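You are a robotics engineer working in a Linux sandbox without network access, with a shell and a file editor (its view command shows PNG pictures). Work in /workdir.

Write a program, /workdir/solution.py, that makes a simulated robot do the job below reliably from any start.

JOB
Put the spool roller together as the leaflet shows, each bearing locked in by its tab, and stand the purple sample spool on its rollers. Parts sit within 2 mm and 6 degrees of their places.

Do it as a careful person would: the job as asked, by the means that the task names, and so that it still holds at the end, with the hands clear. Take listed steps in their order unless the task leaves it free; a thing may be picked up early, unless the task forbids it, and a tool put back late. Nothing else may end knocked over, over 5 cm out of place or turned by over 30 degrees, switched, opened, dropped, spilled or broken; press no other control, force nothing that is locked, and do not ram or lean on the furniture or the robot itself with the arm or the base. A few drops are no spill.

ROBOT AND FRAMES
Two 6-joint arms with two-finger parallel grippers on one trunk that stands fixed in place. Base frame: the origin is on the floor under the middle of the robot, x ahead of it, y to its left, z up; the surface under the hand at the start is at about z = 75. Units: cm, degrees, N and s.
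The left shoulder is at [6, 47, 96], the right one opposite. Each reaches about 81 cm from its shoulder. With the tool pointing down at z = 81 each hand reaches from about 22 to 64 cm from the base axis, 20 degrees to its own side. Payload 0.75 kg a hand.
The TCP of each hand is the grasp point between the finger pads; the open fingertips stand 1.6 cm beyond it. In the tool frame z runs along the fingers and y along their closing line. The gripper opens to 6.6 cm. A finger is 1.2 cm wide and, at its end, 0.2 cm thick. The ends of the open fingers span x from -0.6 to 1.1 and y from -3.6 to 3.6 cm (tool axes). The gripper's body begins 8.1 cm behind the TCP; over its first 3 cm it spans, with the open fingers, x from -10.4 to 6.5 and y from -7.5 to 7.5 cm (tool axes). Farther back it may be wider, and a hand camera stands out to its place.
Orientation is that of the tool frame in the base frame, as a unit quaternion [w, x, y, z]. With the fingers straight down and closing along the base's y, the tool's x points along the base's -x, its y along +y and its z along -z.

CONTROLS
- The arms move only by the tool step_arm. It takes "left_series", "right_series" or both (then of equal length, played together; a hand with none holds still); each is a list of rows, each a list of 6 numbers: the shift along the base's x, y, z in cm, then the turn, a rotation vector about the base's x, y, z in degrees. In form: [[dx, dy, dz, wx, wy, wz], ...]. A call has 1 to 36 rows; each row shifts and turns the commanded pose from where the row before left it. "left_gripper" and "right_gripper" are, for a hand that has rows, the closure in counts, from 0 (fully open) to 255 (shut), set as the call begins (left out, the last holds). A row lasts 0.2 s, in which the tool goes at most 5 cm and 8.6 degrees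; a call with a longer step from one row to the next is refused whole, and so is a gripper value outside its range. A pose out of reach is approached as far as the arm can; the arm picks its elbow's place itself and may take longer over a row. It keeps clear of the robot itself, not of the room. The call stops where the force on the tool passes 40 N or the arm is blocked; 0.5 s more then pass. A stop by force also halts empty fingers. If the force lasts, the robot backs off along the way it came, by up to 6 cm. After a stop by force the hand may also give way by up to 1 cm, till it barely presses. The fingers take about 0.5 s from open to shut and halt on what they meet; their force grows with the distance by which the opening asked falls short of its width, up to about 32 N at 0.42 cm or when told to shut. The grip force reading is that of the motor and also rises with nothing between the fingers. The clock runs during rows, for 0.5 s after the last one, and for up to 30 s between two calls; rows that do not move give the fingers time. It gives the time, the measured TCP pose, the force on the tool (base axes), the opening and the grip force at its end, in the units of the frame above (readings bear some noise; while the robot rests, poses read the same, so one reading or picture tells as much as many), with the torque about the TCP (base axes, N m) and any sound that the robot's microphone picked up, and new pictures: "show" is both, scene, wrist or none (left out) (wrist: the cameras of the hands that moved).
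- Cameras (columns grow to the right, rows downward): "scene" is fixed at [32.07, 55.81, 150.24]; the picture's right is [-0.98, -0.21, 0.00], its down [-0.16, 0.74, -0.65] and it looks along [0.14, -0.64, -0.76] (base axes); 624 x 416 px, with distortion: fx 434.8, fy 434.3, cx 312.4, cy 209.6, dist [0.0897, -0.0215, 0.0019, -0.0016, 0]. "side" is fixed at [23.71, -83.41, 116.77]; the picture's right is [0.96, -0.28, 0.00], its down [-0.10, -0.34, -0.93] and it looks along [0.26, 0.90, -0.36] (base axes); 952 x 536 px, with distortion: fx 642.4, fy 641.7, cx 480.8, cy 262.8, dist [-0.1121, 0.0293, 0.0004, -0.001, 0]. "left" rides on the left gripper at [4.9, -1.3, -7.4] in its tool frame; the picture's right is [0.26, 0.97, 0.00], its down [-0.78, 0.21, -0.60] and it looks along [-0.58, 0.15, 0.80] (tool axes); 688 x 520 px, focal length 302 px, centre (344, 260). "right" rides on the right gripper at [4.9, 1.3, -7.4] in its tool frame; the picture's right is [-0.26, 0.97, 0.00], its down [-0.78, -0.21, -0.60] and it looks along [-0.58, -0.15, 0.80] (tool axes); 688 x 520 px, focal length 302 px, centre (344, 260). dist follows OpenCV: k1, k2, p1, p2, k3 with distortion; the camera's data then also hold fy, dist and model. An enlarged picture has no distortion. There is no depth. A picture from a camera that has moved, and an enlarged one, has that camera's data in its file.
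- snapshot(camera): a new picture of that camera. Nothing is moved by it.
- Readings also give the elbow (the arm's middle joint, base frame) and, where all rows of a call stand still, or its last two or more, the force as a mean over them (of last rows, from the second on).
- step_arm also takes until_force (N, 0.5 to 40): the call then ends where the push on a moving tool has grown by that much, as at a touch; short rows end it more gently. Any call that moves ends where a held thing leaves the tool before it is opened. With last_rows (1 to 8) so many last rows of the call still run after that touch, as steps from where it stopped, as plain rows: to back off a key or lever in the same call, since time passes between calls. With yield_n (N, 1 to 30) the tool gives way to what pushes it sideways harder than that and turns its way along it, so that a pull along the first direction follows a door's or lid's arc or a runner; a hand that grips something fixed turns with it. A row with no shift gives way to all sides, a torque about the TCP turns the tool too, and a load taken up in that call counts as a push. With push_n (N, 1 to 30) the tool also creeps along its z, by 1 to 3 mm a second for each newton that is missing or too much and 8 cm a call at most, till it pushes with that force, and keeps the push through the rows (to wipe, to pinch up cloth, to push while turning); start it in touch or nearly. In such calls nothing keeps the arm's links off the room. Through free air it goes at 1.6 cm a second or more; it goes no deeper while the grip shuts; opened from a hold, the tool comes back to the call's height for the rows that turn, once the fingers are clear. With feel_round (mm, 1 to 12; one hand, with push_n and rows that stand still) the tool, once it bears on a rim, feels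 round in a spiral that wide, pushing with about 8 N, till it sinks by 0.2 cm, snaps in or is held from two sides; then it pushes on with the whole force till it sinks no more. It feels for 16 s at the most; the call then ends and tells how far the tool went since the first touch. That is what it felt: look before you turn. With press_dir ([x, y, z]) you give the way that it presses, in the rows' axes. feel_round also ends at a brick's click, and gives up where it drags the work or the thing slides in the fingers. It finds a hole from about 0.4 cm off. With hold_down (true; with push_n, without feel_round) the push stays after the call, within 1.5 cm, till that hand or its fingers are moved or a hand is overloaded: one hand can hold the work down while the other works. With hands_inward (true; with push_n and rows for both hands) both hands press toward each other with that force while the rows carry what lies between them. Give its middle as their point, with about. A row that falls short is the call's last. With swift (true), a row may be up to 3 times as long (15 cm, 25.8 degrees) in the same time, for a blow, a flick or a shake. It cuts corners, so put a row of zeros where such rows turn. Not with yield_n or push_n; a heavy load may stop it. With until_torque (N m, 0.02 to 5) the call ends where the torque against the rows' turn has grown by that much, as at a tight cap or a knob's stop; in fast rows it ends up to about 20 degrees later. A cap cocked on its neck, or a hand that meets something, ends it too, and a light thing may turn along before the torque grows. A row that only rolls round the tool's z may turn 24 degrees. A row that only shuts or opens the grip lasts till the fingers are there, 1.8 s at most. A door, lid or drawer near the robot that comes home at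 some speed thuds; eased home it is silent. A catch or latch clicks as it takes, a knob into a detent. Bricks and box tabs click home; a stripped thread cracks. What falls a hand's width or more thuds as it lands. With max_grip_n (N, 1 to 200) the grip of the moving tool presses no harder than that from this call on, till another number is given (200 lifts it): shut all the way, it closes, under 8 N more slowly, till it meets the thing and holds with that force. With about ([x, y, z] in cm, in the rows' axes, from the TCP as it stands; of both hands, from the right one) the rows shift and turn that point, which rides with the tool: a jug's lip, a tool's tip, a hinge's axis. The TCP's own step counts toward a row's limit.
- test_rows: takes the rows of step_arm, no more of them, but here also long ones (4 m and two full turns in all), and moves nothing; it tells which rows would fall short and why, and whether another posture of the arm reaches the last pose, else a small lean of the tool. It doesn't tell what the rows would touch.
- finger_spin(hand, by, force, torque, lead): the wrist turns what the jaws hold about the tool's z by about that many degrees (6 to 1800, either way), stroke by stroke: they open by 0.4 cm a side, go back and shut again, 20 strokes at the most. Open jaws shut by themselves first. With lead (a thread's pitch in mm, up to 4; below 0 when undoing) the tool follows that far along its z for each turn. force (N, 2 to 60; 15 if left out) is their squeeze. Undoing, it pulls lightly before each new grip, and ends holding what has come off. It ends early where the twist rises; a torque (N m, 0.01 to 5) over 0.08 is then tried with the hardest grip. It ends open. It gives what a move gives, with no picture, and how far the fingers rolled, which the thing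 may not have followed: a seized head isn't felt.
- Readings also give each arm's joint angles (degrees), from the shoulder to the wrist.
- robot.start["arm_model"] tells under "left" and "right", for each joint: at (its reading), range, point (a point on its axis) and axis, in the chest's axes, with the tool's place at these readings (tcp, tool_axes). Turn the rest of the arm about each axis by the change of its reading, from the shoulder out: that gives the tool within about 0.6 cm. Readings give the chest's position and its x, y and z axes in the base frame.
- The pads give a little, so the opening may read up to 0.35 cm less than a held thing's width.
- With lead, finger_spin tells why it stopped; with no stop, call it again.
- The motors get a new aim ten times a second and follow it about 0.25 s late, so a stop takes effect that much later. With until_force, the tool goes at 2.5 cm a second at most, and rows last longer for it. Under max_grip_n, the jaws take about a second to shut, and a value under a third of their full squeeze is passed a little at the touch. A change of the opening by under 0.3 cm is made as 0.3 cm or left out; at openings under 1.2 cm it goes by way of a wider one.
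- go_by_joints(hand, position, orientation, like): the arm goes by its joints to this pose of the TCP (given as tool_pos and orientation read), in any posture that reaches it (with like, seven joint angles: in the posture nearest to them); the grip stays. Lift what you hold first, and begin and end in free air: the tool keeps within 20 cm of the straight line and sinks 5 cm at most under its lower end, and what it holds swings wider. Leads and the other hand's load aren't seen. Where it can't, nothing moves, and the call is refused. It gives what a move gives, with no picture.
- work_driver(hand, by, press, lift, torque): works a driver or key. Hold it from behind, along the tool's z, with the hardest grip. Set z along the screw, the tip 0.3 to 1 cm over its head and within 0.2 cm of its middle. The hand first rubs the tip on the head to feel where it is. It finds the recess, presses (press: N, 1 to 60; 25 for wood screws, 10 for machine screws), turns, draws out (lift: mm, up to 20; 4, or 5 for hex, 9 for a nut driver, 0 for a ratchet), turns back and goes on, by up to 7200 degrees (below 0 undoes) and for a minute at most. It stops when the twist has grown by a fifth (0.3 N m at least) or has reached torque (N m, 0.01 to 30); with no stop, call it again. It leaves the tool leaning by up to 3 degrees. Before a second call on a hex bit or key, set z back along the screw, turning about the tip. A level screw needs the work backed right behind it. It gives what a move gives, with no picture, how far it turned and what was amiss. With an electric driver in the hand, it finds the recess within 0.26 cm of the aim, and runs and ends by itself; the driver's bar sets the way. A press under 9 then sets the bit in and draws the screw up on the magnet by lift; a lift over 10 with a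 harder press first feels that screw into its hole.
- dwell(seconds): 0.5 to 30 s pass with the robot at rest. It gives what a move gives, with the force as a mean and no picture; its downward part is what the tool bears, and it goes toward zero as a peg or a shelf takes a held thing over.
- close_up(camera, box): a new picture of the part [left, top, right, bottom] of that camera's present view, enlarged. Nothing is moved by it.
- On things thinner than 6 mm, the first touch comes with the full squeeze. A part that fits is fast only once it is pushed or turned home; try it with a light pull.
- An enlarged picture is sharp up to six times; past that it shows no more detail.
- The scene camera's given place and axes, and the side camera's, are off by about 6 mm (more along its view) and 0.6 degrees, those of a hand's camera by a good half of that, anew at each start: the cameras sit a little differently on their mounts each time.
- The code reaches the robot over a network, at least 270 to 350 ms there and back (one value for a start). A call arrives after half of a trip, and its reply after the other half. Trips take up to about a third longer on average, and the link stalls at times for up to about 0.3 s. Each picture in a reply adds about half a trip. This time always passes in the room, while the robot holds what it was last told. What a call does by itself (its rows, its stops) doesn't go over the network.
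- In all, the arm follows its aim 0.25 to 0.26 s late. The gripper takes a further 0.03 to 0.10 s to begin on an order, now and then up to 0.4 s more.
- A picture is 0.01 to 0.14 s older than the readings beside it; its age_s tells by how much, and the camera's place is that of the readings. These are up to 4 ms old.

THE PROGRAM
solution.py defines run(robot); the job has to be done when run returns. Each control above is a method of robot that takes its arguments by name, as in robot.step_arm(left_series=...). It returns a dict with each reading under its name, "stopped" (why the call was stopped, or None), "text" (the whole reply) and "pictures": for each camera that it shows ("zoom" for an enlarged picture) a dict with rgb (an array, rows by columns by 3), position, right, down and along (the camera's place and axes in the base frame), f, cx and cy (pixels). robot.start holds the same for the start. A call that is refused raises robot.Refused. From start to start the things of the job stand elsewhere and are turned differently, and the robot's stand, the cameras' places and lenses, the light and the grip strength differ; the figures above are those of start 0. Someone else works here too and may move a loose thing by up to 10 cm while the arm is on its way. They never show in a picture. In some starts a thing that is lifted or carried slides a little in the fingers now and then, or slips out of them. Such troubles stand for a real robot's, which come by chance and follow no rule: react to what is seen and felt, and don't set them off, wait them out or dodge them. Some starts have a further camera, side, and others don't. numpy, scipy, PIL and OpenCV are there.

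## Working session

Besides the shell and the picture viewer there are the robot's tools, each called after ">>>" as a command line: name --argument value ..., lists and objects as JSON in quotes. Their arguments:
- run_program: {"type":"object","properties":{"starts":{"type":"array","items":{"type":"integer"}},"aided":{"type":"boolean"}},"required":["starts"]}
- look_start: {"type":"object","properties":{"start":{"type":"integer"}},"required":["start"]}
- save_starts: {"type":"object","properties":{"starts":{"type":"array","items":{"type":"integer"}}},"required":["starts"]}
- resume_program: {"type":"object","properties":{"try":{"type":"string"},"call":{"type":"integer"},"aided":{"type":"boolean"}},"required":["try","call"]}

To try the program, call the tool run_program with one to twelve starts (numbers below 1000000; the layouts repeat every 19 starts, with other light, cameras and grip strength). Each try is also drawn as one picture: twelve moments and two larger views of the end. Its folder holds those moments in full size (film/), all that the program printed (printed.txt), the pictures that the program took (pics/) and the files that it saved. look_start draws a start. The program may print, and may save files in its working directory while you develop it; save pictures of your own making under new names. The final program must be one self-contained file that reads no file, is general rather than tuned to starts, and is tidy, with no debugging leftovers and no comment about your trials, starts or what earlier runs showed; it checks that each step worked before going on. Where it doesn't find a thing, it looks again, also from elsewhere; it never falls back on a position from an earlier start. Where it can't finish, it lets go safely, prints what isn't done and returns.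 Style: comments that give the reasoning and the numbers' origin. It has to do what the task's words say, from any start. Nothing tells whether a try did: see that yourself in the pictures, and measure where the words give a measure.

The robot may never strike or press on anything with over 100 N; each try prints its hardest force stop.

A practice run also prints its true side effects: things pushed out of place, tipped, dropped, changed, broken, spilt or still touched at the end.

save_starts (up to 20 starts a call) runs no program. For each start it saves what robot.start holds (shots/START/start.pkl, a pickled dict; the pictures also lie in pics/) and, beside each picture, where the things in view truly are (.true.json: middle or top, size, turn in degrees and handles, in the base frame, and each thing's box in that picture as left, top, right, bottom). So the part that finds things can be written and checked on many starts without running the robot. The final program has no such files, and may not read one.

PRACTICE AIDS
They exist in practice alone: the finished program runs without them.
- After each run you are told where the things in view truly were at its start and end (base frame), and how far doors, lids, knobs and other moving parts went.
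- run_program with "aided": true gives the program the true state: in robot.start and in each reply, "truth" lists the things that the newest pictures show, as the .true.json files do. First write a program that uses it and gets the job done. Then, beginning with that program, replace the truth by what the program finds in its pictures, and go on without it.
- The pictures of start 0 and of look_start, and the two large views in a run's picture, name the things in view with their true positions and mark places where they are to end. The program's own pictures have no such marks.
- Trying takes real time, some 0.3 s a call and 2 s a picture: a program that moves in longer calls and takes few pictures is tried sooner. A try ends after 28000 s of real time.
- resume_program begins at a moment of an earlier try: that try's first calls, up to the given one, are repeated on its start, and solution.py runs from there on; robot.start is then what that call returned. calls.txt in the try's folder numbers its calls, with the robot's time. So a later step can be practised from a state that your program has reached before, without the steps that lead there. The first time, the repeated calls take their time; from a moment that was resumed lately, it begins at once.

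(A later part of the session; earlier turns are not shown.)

```bash
cd /workdir/dev; cat src/40_vision.py src/50_kinds.py src/60_calib.py
```

```text
LOOSE = spread([0.5, 0.5, 0.4, 6, 6, 6])
ORANGE, GREEN, BLUE, PURPLE = (4, 32), (100, 155), (205, 247), (247, 305)


def camera_pose(raw):
    return pose(rotvec(np.array([raw['right'], raw['down'], raw['along']], float).T), raw['position'])


class View:
    """What a hand camera sees from a pose; f and centre are those of the picture, in pixels."""

    def __init__(self, camera, f=FOCAL, centre=VIEW / 2):
        self.camera, self.f, self.centre = camera, f, centre

    def project(self, points):
        p = carry(inv(self.camera), points)
        return p[..., :2] / np.maximum(p[..., 2:], 0.1) * self.f + self.centre

    def rays(self, pixels):
        flat = (np.asarray(pixels) - self.centre) / self.f
        return np.concatenate([flat, np.ones(flat.shape[:-1] + (1,))], -1) @ self.camera[:3, :3].T

    def on_level(self, pixels, z):
        rays = self.rays(pixels)
        return self.camera[:3, 3] + rays * (z - self.camera[2, 3]) / np.minimum(rays[..., 2:], -1e-3)

    def scale(self, point):
        """Pixels a centimetre at that place."""
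        return self.f / max(1.0, (point - self.camera[:3, 3]) @ self.camera[:3, 2])

    def hidden(self, points, others):
        hidden = np.zeros(len(points), bool)
        for shape, T in others:
            back = inv(T)
            hidden |= shape.hides(carry(back, self.camera[:3, 3]), carry(back, points))
        return hidden

    def outline(self, shape, T, others=(), most=2000):
        """The edge points in view, their pixels and the edges' normals in the picture."""
        points, tangents, outward = (a[::1 + len(a) // most] for a in shape.edges(carry(inv(T), self.camera[:3, 3])))
        outside, ahead, points = (carry(T, p) for p in (points + 0.03 * outward, points + 1e-3 * tangents, points))
        pixels = self.project(points)
        along = self.project(ahead) - pixels
        # An edge that points at the camera has no direction to speak of.
        seen = np.linalg.norm(along, axis=1) > 0.25e-3 * self.scale(carry(T, shape.centre))
        seen &= (pixels > 3).all(1) & (pixels < VIEW - 4).all(1)
        seen[seen] = ~self.hidden(outside[seen], [(shape, T), *others])
        return points[seen], pixels[seen], unit(along[seen])[:, ::-1] * [-1, 1]

    def in_view(self, shape, T, others):
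        """The share of the shape's outline that is in the picture and not hidden by others."""
        points, _, outward = shape.edges(carry(inv(T), self.camera[:3, 3]))
        points = carry(T, (points + 0.03 * outward)[::3])
        points = points[~self.hidden(points, [(shape, T)])]
        pixels = self.project(points)
        share = np.mean((pixels > 3).all(1) & (pixels < VIEW - 4).all(1) & ~self.hidden(points, others))
        if shape.face is None:
            return share
        # Seen edge on, a bearing is a mirror between two lines; its face shows well from 25 degrees on.
        return share * min(1.0, abs(T[:3, :3] @ shape.face @ unit(T[:3, 3] - self.camera[:3, 3])) / 0.42)


class Picture(View):
    """A hand camera's picture, with the camera's true pose and the fingers in front of it."""

    def __init__(self, raw, camera, fingers):
        super().__init__(camera, raw['f'], np.array([raw['cx'], raw['cy']]))
        self.rgb, self.fingers = raw['rgb'], fingers
        # The root evens out the contrast of edges on dark and on bright things.
        self.image = np.sqrt(self.rgb.astype(np.float32) + 4)

    def steps(self, pixels, normals, reach, kind):
        """Places and strengths of the colour steps along each normal, within reach pixels."""
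        offsets = np.arange(-reach, reach + 1.0)
        lines = pixels[:, None] + offsets[:, None] * normals[:, None] - 0.5
        along = (normals[:, ::-1] * [1, -1])[:, None]
        profile = sum(cv2.remap(self.image, (lines + k * along).astype(np.float32), None, cv2.INTER_LINEAR,
                                borderMode=cv2.BORDER_REPLICATE) for k in (-1.7, 0, 1.7)) / 3
        slope = np.linalg.norm(gaussian_filter1d(profile, 1.0, axis=1, order=1, mode='nearest'), axis=2)
        left, middle, right = slope[:, :-2], slope[:, 1:-1], slope[:, 2:]
        exact = 0.5 * (left - right) / np.minimum(left - 2 * middle + right, -1e-6)
        peak = (middle > left) & (middle >= right) & (middle > 0.07)
        strengths = np.minimum(middle, 0.8) * peak
        if kind and kind.colour in (GREEN, BLUE):
            # Where a small part's colour ends, it is the part's edge and not one behind it.
            inside = cv2.remap(self.colour(kind), lines.astype(np.float32), None, cv2.INTER_LINEAR)
            inside = np.pad(inside, ((0, 0), (2, 2)), 'edge')
            strengths *= 1 + 1.5 * np.abs(inside[:, 6:] - inside[:, :-6])
        return offsets[1:-1] + np.clip(exact, -0.5, 0.5), strengths

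    def fit(self, shape, T, cov, others=(), reach=10.0, kind=None):
        """Lay the shape's edges on the picture's, with T and cov as what is known beforehand.

        Gives the pose, what the picture tells of it (an information matrix) and the share of
        the edge points that lie on an edge.
        """
        known, prior = T, np.linalg.inv(cov)
        info, share = np.zeros((6, 6)), 0.0
        for width in np.geomspace(reach, 1.2, 2 + round(2.5 * math.log(reach))):
            points, pixels, normals = self.outline(shape, T, others)
            if len(points) < 12:
                return T, np.zeros((6, 6)), 0.0
            p = carry(inv(self.camera), points)
            pull = np.c_[normals, -(normals * p[:, :2]).sum(1) / p[:, 2]] * self.f / p[:, 2:]
            pull = pull @ self.camera[:3, :3].T
            J = np.c_[pull, np.cross(points - T[:3, 3], pull) * RAD]
            places, strengths = self.steps(pixels, normals, int(2.5 * width) + 3, kind)
            off, step, rows = apart(T, known), np.zeros(6), np.arange(len(J))
            for _ in range(5):
                weights = strengths * np.exp(-0.5 * ((places - (J @ step)[:, None]) / width) ** 2)
                best = weights.argmax(1)
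                weight, place = weights[rows, best] / width ** 2, places[rows, best]
                info = J.T @ (J * weight[:, None])
                step = np.linalg.solve(info + prior, J.T @ (weight * place) - prior @ off)
            T = nudge(T, step)
            share = np.mean((np.abs(place - J @ step) < 1.5) & (strengths[rows, best] > 0.1))
        return T, info, share

    @functools.lru_cache(8)
    def maps(self, kind, shrink):
        """How well the picture shows an edge in each of eight directions, and the kind's colour."""
        small = cv2.resize(self.image, None, fx=shrink, fy=shrink, interpolation=cv2.INTER_AREA)
        dx, dy = (cv2.Sobel(small, cv2.CV_32F, a, 1 - a) / 8 for a in (1, 0))
        maps = []
        for turn in np.arange(8) * np.pi / 8:
            across = np.linalg.norm(dx * math.cos(turn) + dy * math.sin(turn), axis=2)
            along = np.linalg.norm(dx * math.sin(turn) - dy * math.cos(turn), axis=2)
            edge = np.clip((across - 1.2 * along) / 0.35, 0, 1)
            maps.append(cv2.blur(cv2.dilate(edge, np.ones((3, 3))), (3, 3)) - 0.5 * cv2.blur(edge, (15, 15)))
        maps.append(cv2.resize(self.colour(kind), small.shape[1::-1], interpolation=cv2.INTER_AREA))
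        return np.array(maps, np.float32)

    @functools.lru_cache(8)
    def colour(self, kind):
        """Where the picture has the colour of this kind of part, from 0 to 1."""
        smooth = cv2.blur(self.rgb, (3, 3))
        hue, saturation, value = cv2.split(cv2.cvtColor(smooth, cv2.COLOR_RGB2HSV_FULL).astype(np.float32))
        if kind.colour == 'black':
            return np.float32(value < 0.55 * np.percentile(value, 85))
        if kind.colour == 'white':
            # The bench and the trays are yellowish, whatever the camera's colour cast.
            blue, bright = (smooth[..., 2] + 12.0) / (smooth[..., 1] + 12.0), value > 0.5 * np.percentile(value, 85)
            return np.float32(np.clip((blue - np.median(blue[bright])) / 0.05, 0, 1) * bright * (saturation < 90))
        if kind.colour == 'red':
            # A seal is so dark in the shade that only a lead of red over equal green and blue is left.
            red, green, blue = cv2.split(smooth.astype(np.float32))
            return np.clip((red - green - 1.5 * np.abs(green - blue) - 1) / (0.35 * red + 4), 0, 1)
        low, high = kind.colour
        # Glare pales a face. Orange gets no allowance for that: the floor of the room is a pale orange.
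        least = 110 - 0.25 * value * (kind.colour != ORANGE)
        return np.float32(((hue * 360 / 256 - low) % 360 < high - low) & (saturation > least) & (value > 20))

    def spots(self, kind, T, others=()):
        """The pixels at which a part at T must show its colour."""
        points = carry(T, kind.spots)
        pixels = self.project(points[~self.hidden(points, [*others] + [(kind.shape, T)] * kind.painted)])
        return pixels[((pixels > 0) & (pixels < VIEW - 1)).all(1)]

    def coloured(self, kind, T, others=(), unseen=0.0):
        x, y = self.spots(kind, T, others).astype(int).T
        return self.colour(kind)[y, x].mean() if len(x) > 2 else unseen

    def spill(self, kind, T, others):
        """How much of a band 1.5 mm outside the part's silhouette has its colour too."""
        _, pixels, normals = self.outline(kind.shape, T, others, 300)
        width = max(3.0, 0.15 * self.scale(carry(T, kind.shape.centre)))
        band = np.vstack([pixels + width * normals, pixels - width * normals])
        band = band[((band > 0) & (band < VIEW - 1)).all(1)]
        alike = [(kind.shape, T), *self.fingers] + [body for body in others if body[0] is kind.shape]
        x, y = band[~self.hidden(self.camera[:3, 3] + 99 * self.rays(band), alike)].astype(int).T
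        return self.colour(kind)[y, x].sum() / (len(x) + 1)

    def merit(self, kind, fit, others):
        """How good a fit is: edges alone can't tell a face of a part from the whole of it."""
        T, _, share = fit
        return share + 0.3 * self.coloured(kind, T, others) - 0.5 * self.spill(kind, T, others)

    def search(self, kind, poses, reach, others=()):
        """These poses with scores, each shifted by up to reach cm to where edges and colour agree."""
        shape = kind.shape
        scale = self.scale(carry(poses[0], shape.centre))
        shrink = min(1.0, 1.25 ** round(math.log(kind.detail / scale, 1.25)))
        maps = self.maps(kind, shrink)
        r = math.ceil(reach * scale * shrink)
        limit = np.array(maps.shape[:0:-1]) - 1
        windows = np.lib.stride_tricks.sliding_window_view(np.pad(maps, ((0, 0), (r, r), (r, r))),
                                                           (2 * r + 1, 2 * r + 1), axis=(1, 2))
        found = []
        for T in poses:
            _, pixels, normals = self.outline(shape, T, others, 250)
            spots = self.spots(kind, T, others)
            if len(pixels) < 25:
                continue
            ways = np.round(np.arctan2(normals[:, 1], normals[:, 0]) / (np.pi / 8)).astype(int) % 8
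            (x, y), (u, v) = (np.clip(p * shrink, 0, limit).astype(int).T for p in (pixels, spots))
            score = windows[ways, y, x].sum(0) / (len(x) + 8) + 0.5 * windows[8, v, u].sum(0) / (len(u) + 1)
            shift = (np.array(np.unravel_index(score.argmax(), score.shape)[::-1]) - r) / shrink
            middle = carry(T, shape.centre)
            found.append((score.max(), shifted(T, self.on_level(self.project(middle) + shift, middle[2]) - middle)))
        return sorted(found, key=lambda f: -f[0])

    def candidates(self, kind):
        """The pixels at which such a part is likely: where its colour gathers."""
        height = TRAY_FLOOR + kind.height / 2
        scale = self.scale(self.on_level(self.centre, height))
        amount = cv2.GaussianBlur(self.colour(kind), (0, 0), min(25.0, 0.25 * kind.shape.radius * scale))
        pixels = []
        for _ in range(120):
            y, x = np.unravel_index(amount.argmax(), amount.shape)
            if amount[y, x] < kind.least_colour:
                break
            pixels.append(np.array([x, y]))
            size = kind.shape.radius * self.scale(self.on_level(pixels[-1], height))
            cv2.circle(amount, (int(x), int(y)), max(3, int(0.9 * size)), 0, -1)
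        return pixels

    def best_fit(self, kind, starts, cov, others):
        """The best fit from several poses. The size of a thing tells its distance only to about 1 %."""
        shape, fits = kind.shape, []
        for T in starts:
            width = np.clip(0.3 * self.scale(carry(T, shape.centre)), 4, 14)
            fits.append(self.fit(shape, T, cov, others, width, kind))
        T, info, share = max(fits, key=lambda fit: self.merit(kind, fit, others))
        sight = np.r_[carry(T, shape.centre) - self.camera[:3, 3], 0, 0, 0]
        return T, blurred(info, spread([0.01] * 3 + [0.1] * 3) + np.outer(sight, sight) * 0.01 ** 2), share

    def match(self, kind, poses, reach, others, tries=4):
        """Search round these poses and fit the best few."""
        found = [T for _, T in self.search(kind, poses, reach, self.fingers)[:tries]]
        return self.best_fit(kind, found + poses[:1], LOOSE, others)

    def shows(self, kind, T, share, others, view):
        """Whether a fit is to be believed: by its edges, its colour and how much of the part is in view."""
        return (share >= SURE and self.in_view(kind.shape, T, others) >= view
                and self.coloured(kind, T, others) >= (0.25 if kind.painted else 0.45)
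                and (kind.colour not in (GREEN, BLUE) or self.spill(kind, T, others) < 0.2))


class Kind:
    """A kind of part: its shape, its colour and the ways in which it can rest on a floor."""

    def __init__(self, name, shape, rests, colour, detail, spots=None, least_colour=0.3):
        self.name, self.shape, self.colour, self.detail = name, shape, colour, detail
        self.least_colour, self.height = least_colour, shape.high[2] - shape.low[2]
        # The colour shows at spots on the surface or, if the part is all of that colour, throughout.
        grid = np.random.default_rng(0).uniform(shape.low, shape.high, (1000, 3))
        self.inside = grid[shape.distance(grid) < -0.05][:60]
        self.painted = spots is not None
        self.spots = spots if self.painted else self.inside
        self.rests = []
        for turn, period in rests:
            points = carry(pose(turn), shape.skin)
            self.rests.append((pose(turn, -np.r_[(rot(turn) @ shape.centre)[:2], points[:, 2].min()]), period))

    def settled(self, T, floor):
        """The pose nearest to T in which the part rests on that floor."""
        up = T[:3, :3] @ min((rest[2, :3] for rest, _ in self.rests), key=lambda up: angle(up, T[2, :3]))
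        T = about(carry(T, self.shape.centre), unit(np.cross(up, UP)) * angle(up, UP)) @ T
        return shifted(T, UP * (floor - carry(T, self.shape.points)[:, 2].min()))

    def overlaps(self, T, bodies):
        """Whether the part at T would share much of its room with one of the bodies."""
        return any(np.mean(shape.distance(carry(inv(U) @ T, self.inside)) < 0) > 0.3 for shape, U in bodies)

    def poses(self, place, step=12, rests=None):
        return [pose((0, 0, yaw), place) @ rest for rest, period in self.rests[:rests] for yaw in np.arange(0, period, step)]


FRAME = Kind('frame', frame_shape(), [((0, 0, 0), 360), ((90, 0, 0), 360), ((-90, 0, 0), 360)], ORANGE, 7)
ROLLER = Kind('roller', roller_shape(), [((0, 0, 0), 180)], 'white', 9)
BEARING = Kind('bearing', bearing_shape(), [((0, 0, 0), 180), ((90, 0, 0), 1)], 'red', 18,
               np.vstack([lift('y', polygon(0, 0.76, 16), y) for y in (-0.36, 0.36)]), 0.04)
TAB = Kind('tab', tab_shape(), [((79.3, 0, 0), 360), ((0, 0, 0), 180), ((180, 0, 0), 180)], BLUE, 12)
GUIDE = Kind('guide', guide_shape(), [((0, 0, 0), 180), ((0, 90, 0), 360), ((84, 0, 0), 360)], GREEN, 12)
SPOOL = Kind('spool', spool_shape(), [((0, 0, 0), 180), ((90, 0, 0), 1)], PURPLE, 5,
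             np.vstack([lift('y', polygon(0, 5.75, 24), y) for y in (-1.4, 0, 1.4)]))
BASE = Kind('base', base_shape(), [((0, 0, 0), 360)], 'black', 6)
FRAME_HOLDER = holder_shape(5.25, 0.6, 0.3, 0.8)
TRAY, TRAY_Y = tray_shape(), 13.02
SURE = 0.7
PARTS = {FRAME: 2, SPOOL: 1, BASE: 1, TAB: 4, GUIDE: 1, ROLLER: 2, BEARING: 4}
# What is fixed on a tray: (shape, x, y), from the holder of its frame, with y toward the tray's middle.
ON_BOTH = [(FRAME_HOLDER, 0, 0), (TRAY, 0, TRAY_Y), (rails_shape(0.85, 1.25, 3.5, 0.25), 6.2, 9.02),
           *[(holder_shape(0.8, 0.37, 0.3, 0.35), x, 6.02) for x in (0, -5)],
           *[(holder_shape(1.53, 0.18, 0.3, 0.8), x, 10.82) for x in (0, -5.5)]]
FIXTURES = [[(shape, pose(at=(x * side, y, 0))) for shape, x, y in ON_BOTH + [own]]
            for side, own in ((1, (holder_shape(0.57, 0.68, 0.28, 0.67), 0, 21.02)),
                              (-1, (rails_shape(2.35, 2.85, 3.0, 0.5), 0, 21.82)))]


def grasp_pose(point, closing, ahead, depth):
    """The tool's pose with the middle of its pads on point and its tips depth beyond that."""
    R = np.array([np.cross(closing, ahead), closing, ahead]).T
    return pose(R, point - R @ (PAD_X, 0, 1.6 - depth))


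Grasp = collections.namedtuple('Grasp', 'pose width gap cost')


def fan(point, closing, width, depth, leans, cost=0.0, slacks=(0.9, 0.5), ahead=-UP, flipped=0.0):
    """Grasps on one pair of faces that lean about the closing line, the camera on either side."""
    return [Grasp(grasp_pose(np.array(point), m * closing, rot(closing * lean) @ ahead, depth), width, width + slack,
                  cost + 1.5 * i + flipped * (m < 0))
            for lean in leans for m in (1, -1) for i, slack in enumerate(slacks)]


GRASPS = {
    BASE: fan((0, 0, 1.0), Y, 6.06, 0.3, (0, -15, 15), 0, [0.54]) + fan((0, 0, 1.15), Y, 6.06, 0.25, (-30, 30, -42, 42), 0, [0.54]),
    FRAME: fan((0, 0, 4.4), Y, 1.13, 0.55, [0], 0, [1.2]) + fan((0, 0, 4.75), Y, 1.13, 0.45, (-12, 12), 0.5, [1.2])
    + [g for x in (-1.45, 1.45) for g in fan((x, 0.31, 4.5), Y, 1.76, 0.6, (-35, -20, 20, 35), 1.5, [1.2])]
    + [g for x in (-4.3, 4.3) for g in fan((x, 0, 4.7), X, 1.78, 0.35, (-45, 45), 6, [0.4])],
    ROLLER: fan((0, 0, 0), X, 1.8, 0.45, (0, 12, 24, 36)),
    BEARING: fan((0, 0.46, 0), X, 2.2, 0.35, (-25, -32), flipped=5) + fan((0, 0.4, 0), X, 2.2, 0.25, (-45, -55), 2)
    + fan((0, 0, 0.5), Y, 0.7, 0.3, [0], 1),
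    TAB: fan((0, 0, 3.1), X, 2.2, 0.35, (0, 15)) + fan((0, 0, 3.25), X, 2.2, 0.25, (30, 40, 50, 60))
    + fan((0, 0, 3.35), X, 2.2, 0.25, (75, 90, 105, 120)) + fan((0, 0, 3.0), Y, 1.2, 0.4, (0, 15, 30), 0.3)
    + [g for lean in (-35, -20, 0, 20, 35) for g in fan((0.3 * np.sign(lean), 0.17 + 0.5 * abs(math.sin(lean * RAD)), 3.0), UP, 1.2, 0, [lean], 2, [1.0], -Y)],
    GUIDE: fan((0, 0, 3.75), X, 1.0, 0.6, (0, 15, 30, 45)) + fan((0, 0, 3.6), Y, 2.0, 0.35, (0, 15, 30, 45), 1),
    SPOOL: fan((0, 0, 5.4), Y, 5.0, 0.9, (0, 15, 30, 42), 0, [1.6]),
}
FLIPS = [np.eye(4), pose((0, 0, 180))]
SPINS = [pose((0, spin, 0)) @ flip for spin in range(-180, 180, 12) for flip in FLIPS]
TURNS = {BASE: FLIPS[:1], FRAME: FLIPS[:1], ROLLER: SPINS, BEARING: SPINS, TAB: FLIPS, GUIDE: FLIPS, SPOOL: FLIPS}


class Thing:
    """A part at pose T. Once it is built in, seat is its pose on the base."""

    def __init__(self, kind, T):
        self.kind, self.shape, self.T, self.seat = kind, kind.shape, T, None
        self.tried = []

    @property
    def centre(self):
        return carry(self.T, self.shape.centre)


def joined(kind, members):
    """Several (shape, pose) as a kind of their own, to be sought by the colour of kind."""
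    group = copy.copy(kind)
    group.shape = Group(members)
    group.spots = np.vstack([np.zeros((0, 3))] + [carry(T, kind.spots) for shape, T in members if shape is kind.shape])
    return group


ERROR_SIGMAS = np.array([1.5, 1, 1, 2.5, 2.5, 2, 0.6, 0.6, 1.0, 0.4, 0.4, 0.4, 0.25, 0.25, 0.3, 0.4, 0.4, 0.4])


def swing(axes, points, place):
    """The nudges, as columns, that a degree about each of these axes gives to a thing at place."""
    return np.vstack([np.cross(axes, place - points).T * RAD, np.transpose(axes)])


class Calibration:
    """Finds both arms' errors from many views of things that stand still (least squares)."""

    def __init__(self, arms):
        self.arms = arms
        self.marks, self.views = [], []

    def add_mark(self, T):
        """A thing whose height and tilt are known, as it rests on a floor."""
        self.marks.append([T, T])
        return len(self.marks) - 1

    def add_view(self, arm, mark, camera, T, info, slack):
        """Note a fit; mark None stands for the arm's own fingers, which belong at its tool."""
        back = np.kron(np.eye(2), camera[:3, :3])
        self.views.append((arm, arm.q.copy(), mark, inv(camera) @ T, back.T @ blurred(info, slack) @ back))

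    def solve(self):
        """Gives each view's misfit, in deviations."""
        sigmas = np.r_[ERROR_SIGMAS, ERROR_SIGMAS, [9, 9, 0.03, 0.4, 0.4, 20] * len(self.marks)]
        for _ in range(4):
            off = np.concatenate([arm.errors for arm in self.arms] + [apart(*mark) for mark in self.marks])
            A, b, misfits = np.diag(sigmas ** -2.0), -off / sigmas ** 2, []
            for arm, q, mark, seen, info in self.views:
                tool, axes, points = arm.links(q + arm.errors[:6])
                tool = arm.foot @ tool
                camera = tool @ arm.mount
                T, J = camera @ seen, np.zeros((6, len(sigmas)))
                mine = J[:, 18 * self.arms.index(arm):]
                mine[:3, 12:15] = tool[:3, :3]
                mine[:, 15:18] = swing(tool[:3, :3].T, camera[:3, 3], T[:3, 3])
                if mark is not None:
                    mine[:, :6] = swing(axes, points, T[:3, 3])
                    mine[:3, 6:9] = np.eye(3)
                    mine[:, 9:12] = swing(np.eye(3), arm.shoulder, T[:3, 3])
                    J[:, 36 + 6 * mark:42 + 6 * mark] = -np.eye(6)
                miss = apart(T, tool if mark is None else self.marks[mark][0])
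                turn = np.kron(np.eye(2), camera[:3, :3])
                weight = turn @ info @ turn.T
                misfits.append(math.sqrt(max(0, miss @ weight @ miss) / 6))
                weight = weight / (1 + (misfits[-1] / 2) ** 2)
                A += J.T @ weight @ J
                b -= J.T @ weight @ miss
            step = np.linalg.solve(A, b)
            for i, arm in enumerate(self.arms):
                arm.set_errors(arm.errors + step[18 * i:18 * i + 18])
            for mark, move in zip(self.marks, step[36:].reshape(-1, 6)):
                mark[0] = nudge(mark[0], move)
        return np.array(misfits)
```

```bash
cd /workdir/dev; cat src/70_cell.py src/80_plan.py
```

```text
class Failed(Exception):
    """A step did not work."""


class Bench:
    """Both arms and what is known of the things on the bench: moving, looking and finding."""

    def __init__(self, robot):
        self.robot = robot
        self.arms = self.left, self.right = Arm(robot, 'left'), Arm(robot, 'right')
        self.things, self.trays, self.walls = [], [], [(STAND, np.eye(4))]

    def all(self, kind):
        return [thing for thing in self.things if thing.kind is kind]

    def other(self, arm):
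        return self.right if arm is self.left else self.left

    def bodies(self, *without):
        skip = [*without] + [arm.held for arm in self.arms]
        fixtures = [(shape, tray @ T) for tray, members in zip(self.trays, FIXTURES) for shape, T in members]
        return [(t.shape, t.T) for t in self.things if t not in skip] + fixtures + self.walls

    def floor(self, point, kind):
        """The height of what lies under such a part at a point: the base, a tray, or else the bench."""
        if kind is not BASE and any(np.abs(carry(inv(base.T), point)[:2]).max() < 6.5 for base in self.all(BASE)):
            return TABLE + BASE_TOP
        inside = [np.abs(carry(inv(tray), point)[:2] - (0, TRAY_Y)) < (10, 16.5) for tray in self.trays]
        return TRAY_FLOOR if not self.trays or np.all(inside, axis=1).any() else TABLE

    def front(self):
        """The trays' near edge; the bench ends 2 cm before it."""
        return min([tray[0, 3] for tray in self.trays] or [23]) - 10.2

    def travel(self, arm, goal, alone=True):
        """Go up, across by the joints and down to goal, no higher than clearance needs; an empty hand opens."""
        other = self.other(arm)
        if alone and norm(other.tool[:2, 3] - goal[:2, 3]) < 45:
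            self.park(other)
        start, others = arm.tool, self.bodies() + other.body(other.tool, other.gap)
        gap, ways = arm.gap if arm.held else OPEN, []
        for height in min(start[2, 3], goal[2, 3]) + np.array([0, 2, 4, 7, 10, 14, 19, 25]):
            high_start, high_goal = (shifted(T, UP * max(0, height - T[2, 3])) for T in (start, goal))
            a, b = arm.joints_for(high_start), arm.joints_for(high_goal)
            n = math.ceil(max(np.abs(b - a).max() / 8, norm(high_goal[:3, 3] - high_start[:3, 3]) / 2, 1))
            path = arm.line(high_start) if high_start[2, 3] > start[2, 3] else []
            path += [a + (b - a) * (i + 1) / n for i in range(n)]
            path += arm.line(goal, high_goal) if high_goal[2, 3] > goal[2, 3] else []
            short = 0.0
            for T in map(arm.tool_at, path):
                # The arm trails its aim by a good centimetre at speed; near the ends it is slow.
                wanted = min(1.5, 0.3 * norm(T[:3, 3] - start[:3, 3]), 0.3 * norm(T[:3, 3] - goal[:3, 3]))
                short += wanted - clearance(arm.body(T, gap), others, wanted) if wanted > 0.1 else 0
            ways.append((short, path))
            if short < 0.01:
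                break
        arm.follow(min(ways, key=lambda way: way[0])[1], 3.0 if arm.held else 4.0, rest=3, gap=None if arm.held else OPEN)

    def park(self, arm):
        goal = pose(DOWN, (27, 36 * arm.side, 103))
        if norm(arm.tool[:3, 3] - goal[:3, 3]) > 3:
            self.travel(arm, goal, alone=False)

    def view(self, arm, target, way, distance):
        """Bring the camera to about that way from target, which then shows just past the fingertips.

        Gives False if the arm can't.
        """
        eye = arm.mount[:3, 3]
        line = unit(np.array([PAD_X, 0, 6.0]) - eye)
        poses = []
        for yaw, pitch, roll in itertools.product(range(-180, 180, 20), range(-30, 51, 10), (-25, 0, 25)):
            R = rot((0, 0, yaw)) @ rot((0, -pitch, 0)) @ rot((roll, 0, 0)) @ DOWN
            T = pose(R, target - R @ (eye + line * distance))
            off = angle(-R @ line, way)
            if off < 35 and T[2, 3] > TABLE + 10:
                poses.append((off + 0.1 * abs(roll) + 0.04 * np.abs(arm.joints_for(T) - arm.q).max(), T))
        others = self.bodies()
        for _, T in sorted(poses, key=lambda p: p[0]):
            if arm.room(T) > 2 and clearance(arm.body(T, OPEN), others, 3) >= 3:
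                self.travel(arm, T)
                return True
        return False

    def blockers(self, arm, picture, *without):
        """What may hide a thing from this arm's camera."""
        other = self.other(arm)
        return picture.fingers + self.bodies(*without) + other.body(other.tool, other.gap)

    def rested(self, kind, picture, fit, others):
        """A pose seen, made exact by the floor that the part rests on, unless it leans on something."""
        T, info, share = fit
        middle = carry(T, kind.shape.centre)
        resting = kind.settled(T, self.floor(middle, kind))
        fused, misfit = fuse(resting, spread([2, 2, 0.07, 1, 1, 20]), T, info)
        if misfit < 4:
            return fused
        low = carry(resting, kind.shape.centre)
        resting = shifted(resting, picture.on_level(picture.project(middle), low[2]) - low)
        fitted, _, fitting = picture.fit(kind.shape, resting, spread([0.3, 0.3, 0.003, 0.1, 0.1, 5]), others, 6, kind)
        as_good = fitting > share - 0.08 and picture.shows(kind, fitted, fitting, others, 0.35) and not kind.overlaps(fitted, others)
        return fitted if as_good or middle[2] < low[2] - 0.5 else T

    def look(self, arm, thing, reach, picture=None):
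        """Find a loose thing again within reach of where it was, from where the arm is."""
        kind = thing.kind
        picture = picture or arm.picture(thing.centre, kind.shape.radius + 0.3 + reach)
        others = self.blockers(arm, picture, thing)
        guesses = [about(thing.centre, (0, 0, yaw)) @ T for yaw in (0, -10, 10)
                   for T in (thing.T, kind.settled(thing.T, self.floor(thing.centre, kind)))]
        T, _, share = fit = picture.match(kind, guesses, reach, others)
        if not picture.shows(kind, T, share, others, 0.35):
            return False
        thing.T = self.rested(kind, picture, fit, others)
        return True

    def look_round(self, arm, thing):
        """Find a thing again, and its tray and neighbours, which the fingers have to pass."""
        picture = arm.picture(thing.centre, thing.shape.radius + 4)
        for i, members in enumerate(FIXTURES):
            if norm(carry(self.trays[i], (0, TRAY_Y, 0)) - thing.centre) < 15:
                holders = joined(TAB, [member for member in members if member[0] is not TRAY])
                others = picture.fingers + [(t.shape, t.T) for t in self.things]
                T, info, share = picture.match(holders, self.trays[i:i + 1], 0.8, others, 1)
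                if share > 0.6:
                    self.trays[i] = level(fuse(self.trays[i], spread([0.4, 0.4, 0.05, 0.3, 0.3, 1]), T, info)[0], TRAY_FLOOR)
        for near in self.things:
            if near is not thing and near.seat is None and norm(near.centre - thing.centre) < thing.shape.radius + near.shape.radius + 2:
                self.look(arm, near, 0.8, picture)
        return self.look(arm, thing, 1.2)

    def vantage(self, arm, T, shape, U, enough, *without):
        """T, or a pose beside it, from which the camera sees enough of a shape at U past fingers and load."""
        others, gap, seen = self.bodies(), arm.gap if arm.held else OPEN, []
        for by in [(0, 0, 0)] + [(*p, r / 3) for r in (3, 6, 9) for p in polygon(0, r, 8)]:
            V = shifted(T, by)
            if not seen or (arm.room(V) > 0 and clearance(arm.body(V, gap), others, 0.7) >= 0.7):
                hiding = arm.fingers(V, gap) + arm.load(V) + self.bodies(*without)
                seen.append((View(V @ arm.mount).in_view(shape, U, hiding), V))
                if seen[-1][0] > enough:
                    break
        return max(seen, key=lambda s: s[0])[1]

    def recognise(self, arm, kind, poses, reach):
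        """Take an enlarged picture of a likely place, and note the part if it is there."""
        picture = arm.picture(carry(poses[0], kind.shape.centre), kind.shape.radius + reach)
        others = self.blockers(arm, picture)
        T, _, share = fit = picture.match(kind, poses, reach, others)
        if kind is BASE and share > 0.6:
            # Only the square hole tells the base's two ends apart.
            T, _, share = fit = picture.best_fit(kind, [T @ pose((0, 0, a)) for a in (0, 90, 180, 270)], LOOSE, others)
        if not picture.shows(kind, T, share, others, 0.55 if kind is BEARING else 0.65):
            return None
        T = self.rested(kind, picture, fit, others) if self.trays else T
        # A part that lines up with a known one of its kind is that one, seen again.
        beyond = 2 * carry(T, kind.inside) - picture.camera[:3, 3]
        if (picture.hidden(beyond, [(t.shape, t.T) for t in self.all(kind)]).mean() > 0.35
                or kind.overlaps(T, [(t.shape, t.T) for t in self.things])):
            return None
        self.things.append(Thing(kind, T))
        return self.things[-1]

    def scan(self, arm, target, kinds, radius=13):
        """Look for the missing parts of these kinds in a picture round target."""
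        picture = arm.picture(target, radius)
        hands = self.blockers(arm, picture, *self.things)
        for kind in self.missing(kinds):
            for pixel in picture.candidates(kind):
                floor = self.floor(picture.on_level(pixel, TABLE + BASE_TOP + kind.height / 2), kind)
                middle = picture.on_level(pixel, floor + kind.height / 2)
                # The floor of the room, in front of the bench, is reddish too.
                if (not self.missing([kind]) or middle[0] < self.front() - 2 or norm((middle - target)[:2]) > radius
                        or picture.hidden(middle[None], [(t.shape, t.T) for t in self.things] + hands)[0]):
                    continue
                others = self.blockers(arm, picture)
                T, _, share = picture.match(kind, kind.poses((*middle[:2], floor)), 0.6 * kind.shape.radius + 0.4, others)
                if (share > 0.55 and picture.in_view(kind.shape, T, others) > 0.3
                        and picture.coloured(kind, T, others) > (0.1 if kind.painted else 0.45)):
                    poses = kind.poses((*carry(T, kind.shape.centre)[:2], floor))
                    self.recognise(arm, kind, [T] + poses, 0.3 * kind.shape.radius + 0.5)

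    def missing(self, kinds=PARTS):
        return [kind for kind in kinds if len(self.all(kind)) < PARTS[kind]]

    def hunt(self, kinds, targets, radius=13, distance=30, rounds=4):
        """Look at these places, from a new side in each round, till no part of these kinds is missing."""
        for turn, target in itertools.product(range(rounds), targets):
            if not self.missing(kinds):
                break
            for arm in sorted(self.arms, key=lambda arm: (bool(arm.held), norm(target - arm.shoulder))):
                if self.view(arm, target, arm.sight(target, (-45, 135, 10, 80)[turn], 25), distance):
                    self.scan(arm, target, kinds, radius)
                    break
        return not self.missing(kinds)

    def find_again(self, thing):
        """Hunt for a thing that is not where it was: there first, then in wider and wider rings."""
        self.things.remove(thing)
        middle, known = np.r_[thing.centre[:2], TABLE + 1], list(self.things)
        for radius, count in ((0, 1), (9, 4), (20, 8)):
            targets = [middle + np.r_[p, 0] for p in polygon(0, radius, count)]
            if self.hunt([thing.kind], targets, rounds=2):
                found, = (t for t in self.things if t not in known)
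                thing.T = found.T
                self.things[self.things.index(found)] = thing
                return
        raise Failed(f'a {thing.kind.name} is not to be found')

    def calibrate(self):
        """Find the two frames, and from many views of them what each arm's readings are off by."""
        targets = [np.array([x, y, TABLE + 3.0]) for x, y in ((42, 14), (42, -18), (50, 0), (34, 0), (42, 28), (42, -32))]
        if not self.hunt([FRAME], targets, radius=22, distance=40):
            raise Failed('the two side frames are not to be found')
        frames = sorted(self.all(FRAME), key=lambda frame: -frame.centre[1])
        calibration, marks = Calibration(self.arms), {}
        # Eight views with the hand turned and tilted in all ways fix an arm's errors; a view of
        # the other arm's frame then puts both arms into the same world.
        own = ((0, 30, 24), (50, 20, 19), (100, 40, 26), (75, 5, 22), (30, 50, 24), (-20, 10, 30), (-70, 25, 22), (-120, 10, 20))
        for arm, frame, views in ((self.left, frames[0], own), (self.right, frames[1], own),
                                  (self.right, frames[0], ((0, 35, 36), (-30, 40, 40))),
                                  (self.left, frames[1], ((0, 35, 36), (-30, 40, 40)))):
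            good = 0
            for turn, tilt, distance in views * 2:
                if good == len(views):
                    break
                if not self.view(arm, frame.centre, arm.sight(frame.centre, -turn, tilt), distance):
                    continue
                reach = 3.5 if good < 2 else 1.2
                picture = arm.picture(frame.centre, 5.3 + reach)
                others = picture.fingers + [(FRAME_HOLDER, frame.T)] * (good >= 2)
                turned = [about(frame.centre, (0, 0, yaw)) @ frame.T for yaw in (-10, -5, 0, 5, 10)]
                T, _, share = picture.match(FRAME, turned, reach, picture.fingers, 3)
                T, info, share = picture.fit(FRAME.shape, T, spread([1, 1, 1, 4, 4, 4]),
                                             picture.fingers + [(FRAME_HOLDER, T)], 5)
                if share < SURE:
                    before = frame.centre
                    self.find_again(frame)
                    if norm(frame.centre - before) > (4 if good < 2 else 1):
                        marks.pop(frame, None)
                    continue
                if frame not in marks:
                    marks[frame] = calibration.add_mark(FRAME.settled(T, TRAY_FLOOR))
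                calibration.add_view(arm, marks[frame], picture.camera, T, info, spread([0.015] * 3 + [0.08] * 3))
                calibration.solve()
                for thing, mark in marks.items():
                    thing.T = calibration.marks[mark][0]
                good += 1
                if views is own and good in (6, 8):
                    self.view_fingers(arm, calibration, 3.0 if good == 6 else OPEN)
            if good < len(views) // 2:
                raise Failed(f'the {arm.name} camera has too few good views of a frame')
        self.trays = [level(frame.T, TRAY_FLOOR) for frame in frames]
        self.walls.append((CLUTTER, pose(at=(max(tray[0, 3] for tray in self.trays), 0, 0))))

    def view_fingers(self, arm, calibration, gap):
        """The fingertips in the picture tell where the camera sits on the hand."""
        if gap < OPEN:
            arm.grip(gap)
        picture = arm.picture(carry(arm.tool, (0.3, 0, 0.6)), max(2.4, 0.375 * gap + 1))
        T, info, share = picture.fit(fingertips_shape(arm.gap), arm.tool, spread([0.15] * 3 + [0.4] * 3), reach=12)
        if share > 0.8:
            calibration.add_view(arm, None, picture.camera, T, info, spread([0.01, 0.01, 0.03, 0.4, 0.4, 0.4]))
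            calibration.solve()

    def survey(self):
        """Find all parts that are missing: on the trays, and the base between them."""
        between = (self.trays[0][:3, 3] + self.trays[1][:3, 3]) / 2
        for tray in self.trays[::-1]:
            self.hunt(PARTS, [carry(tray, (0, y, 1)) for y in (21, 9)], rounds=1)
        self.hunt([BASE], [between + (x, y, 1) for x, y in ((6, 0), (14, 0), (6, 7), (6, -7))], 18, 34)
        targets = [carry(tray, (0, y, 1)) for tray in self.trays[::-1] for y in (10, 22)]
        if not self.hunt(PARTS, targets):
            self.hunt(PARTS, [t + (x, 0, 0) for t in [between] + targets for x in (-9, 9)], rounds=2)
        if self.missing():
            raise Failed('not to be found: ' + ', '.join(kind.name for kind in self.missing()))


HOVER = 7.0
BARRED = 100.0


def strain(arm, T):
    """How awkward a tool pose is: by its lean, the camera's slant and the room that the joints have left."""
    lean = angle(T[:3, 2], -UP)
    room = min(arm.room(T), arm.room(shifted(T, 4 * UP)), 4 * (62 - lean)) if lean < 67 else -99
    if room < 0:
        return BARRED * (1 - room / 8)
    slant = angle(T[:3, :3] @ ((PAD_X, 0, 2) - arm.mount[:3, 3]), -UP)
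    return (lean / 30) ** 2 + max(0, slant - 50) / 15 + 0.3 * max(0, 10 - room) - 0.02 * arm.side * T[1, 3] + 1


def crowding(arm, T, gap, others):
    """A cost for how near the hand comes to other things at T, and where it hovers behind that."""
    cost, back = 0.0, back_off(T, HOVER)
    for bodies, least, wanted in ((arm.fingers(T, gap), 0.04, 0.35), (arm.bulk(T), 0.3, 1.3),
                                  (arm.fingers(back, OPEN) + arm.bulk(back), 0.3, 1.0)):
        room = clearance(bodies, others, wanted)
        if room < least:
            return BARRED * (1 + (least - room) / (least + 0.12))
        cost += 3 * ((wanted - room) / (wanted - least)) ** 2
    return cost


def best_stance(arm, kind, poses, grasp, others, limit=BARRED):
    """The cheapest way under limit to have a grasp on a part at one of the poses: (cost, index, turn)."""
    found = [(strain(arm, T @ turn @ grasp.pose), i, turn) for i, T in enumerate(poses) for turn in TURNS[kind]
             if T[2, :3] @ turn[:3, :3] @ grasp.pose[:3, 2] < -0.45]
    best = (limit, None, None)
    for cost, i, turn in sorted(found, key=lambda f: f[0]):
        if cost >= best[0]:
            break
        cost += crowding(arm, poses[i] @ turn @ grasp.pose, grasp.gap, others)
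        if cost < best[0]:
            best = (cost, i, turn)
    return best


Plan = collections.namedtuple('Plan', 'cost arm thing grasp')


def takes(bench, things, arms=None):
    """All ways to take one of the things, the cheapest first."""
    found = []
    for thing, arm in itertools.product(things, arms or bench.arms):
        others = bench.bodies(thing)
        for grasp in GRASPS[thing.kind]:
            cost, _, turn = best_stance(arm, thing.kind, [thing.T], grasp, others)
            if turn is not None:
                T = thing.T @ turn @ grasp.pose
                # What has been tried on this thing before, and so did not serve, comes last.
                cost += 3 * sum(norm(apart(T, tried)[3:]) < 10 for tried in thing.tried)
                cost += grasp.cost + 0.003 * np.abs(arm.joints_for(T) - arm.q).max()
                found.append(Plan(cost, arm, thing, grasp._replace(pose=turn @ grasp.pose)))
    return sorted(found, key=lambda take: take.cost)


def best_plan(bench, options, goals):
    """The cheapest of these ways to take a thing with which it can be put at one of the goals, or None."""
    best, limit = None, BARRED
    for take in options:
        if take.cost >= limit:
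            break
        cost, i, _ = best_stance(take.arm, take.thing.kind, goals, take.grasp, bench.bodies(take.thing), limit - take.cost)
        if i is not None:
            limit = take.cost + cost
            best = take._replace(cost=limit)
    return best


def free_spots(bench, thing, rests=1):
    """Poses in which the thing could lie clear of all else: on the trays, or on the bench between them."""
    middle = (bench.trays[0][:3, 3] + bench.trays[1][:3, 3]) / 2
    places = [carry(tray, (x, y, 0)) for y in (3.1, 15) for x in (0, -3, 3, -6, 6) for tray in bench.trays[::-1]]
    places += [np.r_[middle[:2] + (x, y), TABLE] for x in (-2, -5, 2, 6, 10) for y in (-8.8, 8.8, 0, -3, 3)]
    others, front = bench.bodies(thing), bench.front()
    return [T for place in places for T in thing.kind.poses(place, 30, rests) if carry(T, thing.shape.skin)[:, 0].min() > front
            and clearance([(thing.shape, shifted(T, 0.45 * UP))], others, 0.4) >= 0.4]


def relay_plan(bench, things, goals):
    """Where no grasp suits both ends: a way to put a thing down so that one does, as (plan, spot)."""
    found = []
    for thing in things:
        options, now = takes(bench, [thing])[:12], thing.T
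        for spot in free_spots(bench, thing) if options else []:
            first = best_plan(bench, options, [spot])
            thing.T = spot
            second = first and best_plan(bench, takes(bench, [thing]), goals)
            thing.T = now
            if second:
                found.append((first._replace(cost=first.cost + second.cost), spot))
            if len(found) >= 5:
                break
        if found:
            return min(found, key=lambda f: f[0].cost)
    return None, None


class Place:
    """Where a part belongs, in the base's axes; its anchors are the places of the parts that hold it."""

    def __init__(self, kind, T, anchors):
        self.kind, self.T, self.anchors, self.thing = kind, T, anchors, None

    @property
    def out(self):
        """How far out from the middle of its frame a bearing sits."""
        return CRADLE_Y + (inv(self.T) @ self.thing.seat)[1, 3]

    @property
    def home(self):
        return self.kind is not BEARING or self.out < BEARING_Y + 0.08


CRADLE_Y, BEARING_Y, TAB_Y, TAB_Z = 1.45, 0.2, 0.75, 2.8


def leaflet(base):
    """The places of all parts, in the leaflet's order and in the groups that are built together."""
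    frames = [Place(FRAME, flip @ pose(at=(0, SLOT_Y, SLOT_FLOOR)), [base]) for flip in FLIPS]
    rollers = [Place(ROLLER, pose(at=(x, 0, SLOT_FLOOR + SEAT_Z)), frames) for x in (-SEAT_X, SEAT_X)]
    bearings = [[Place(BEARING, frame.T @ pose(at=(m * x, CRADLE_Y, SEAT_Z)), [frame]) for frame, m in zip(frames, (1, -1))]
                for x in (-SEAT_X, SEAT_X)]
    tabs = [Place(TAB, frame.T @ pose(at=(x, TAB_Y, TAB_Z)), [frame]) for frame in frames for x in (-SEAT_X, SEAT_X)]
    guide = Place(GUIDE, pose(at=(HOLE_X, 0, SLOT_FLOOR)), [base])
    spool = Place(SPOOL, pose(at=(0, 0, SLOT_FLOOR + SEAT_Z + math.sqrt((6.47 + 0.9) ** 2 - SEAT_X ** 2))), frames + rollers)
    return [frames, rollers, *bearings, tabs, [guide], [spool]]
```

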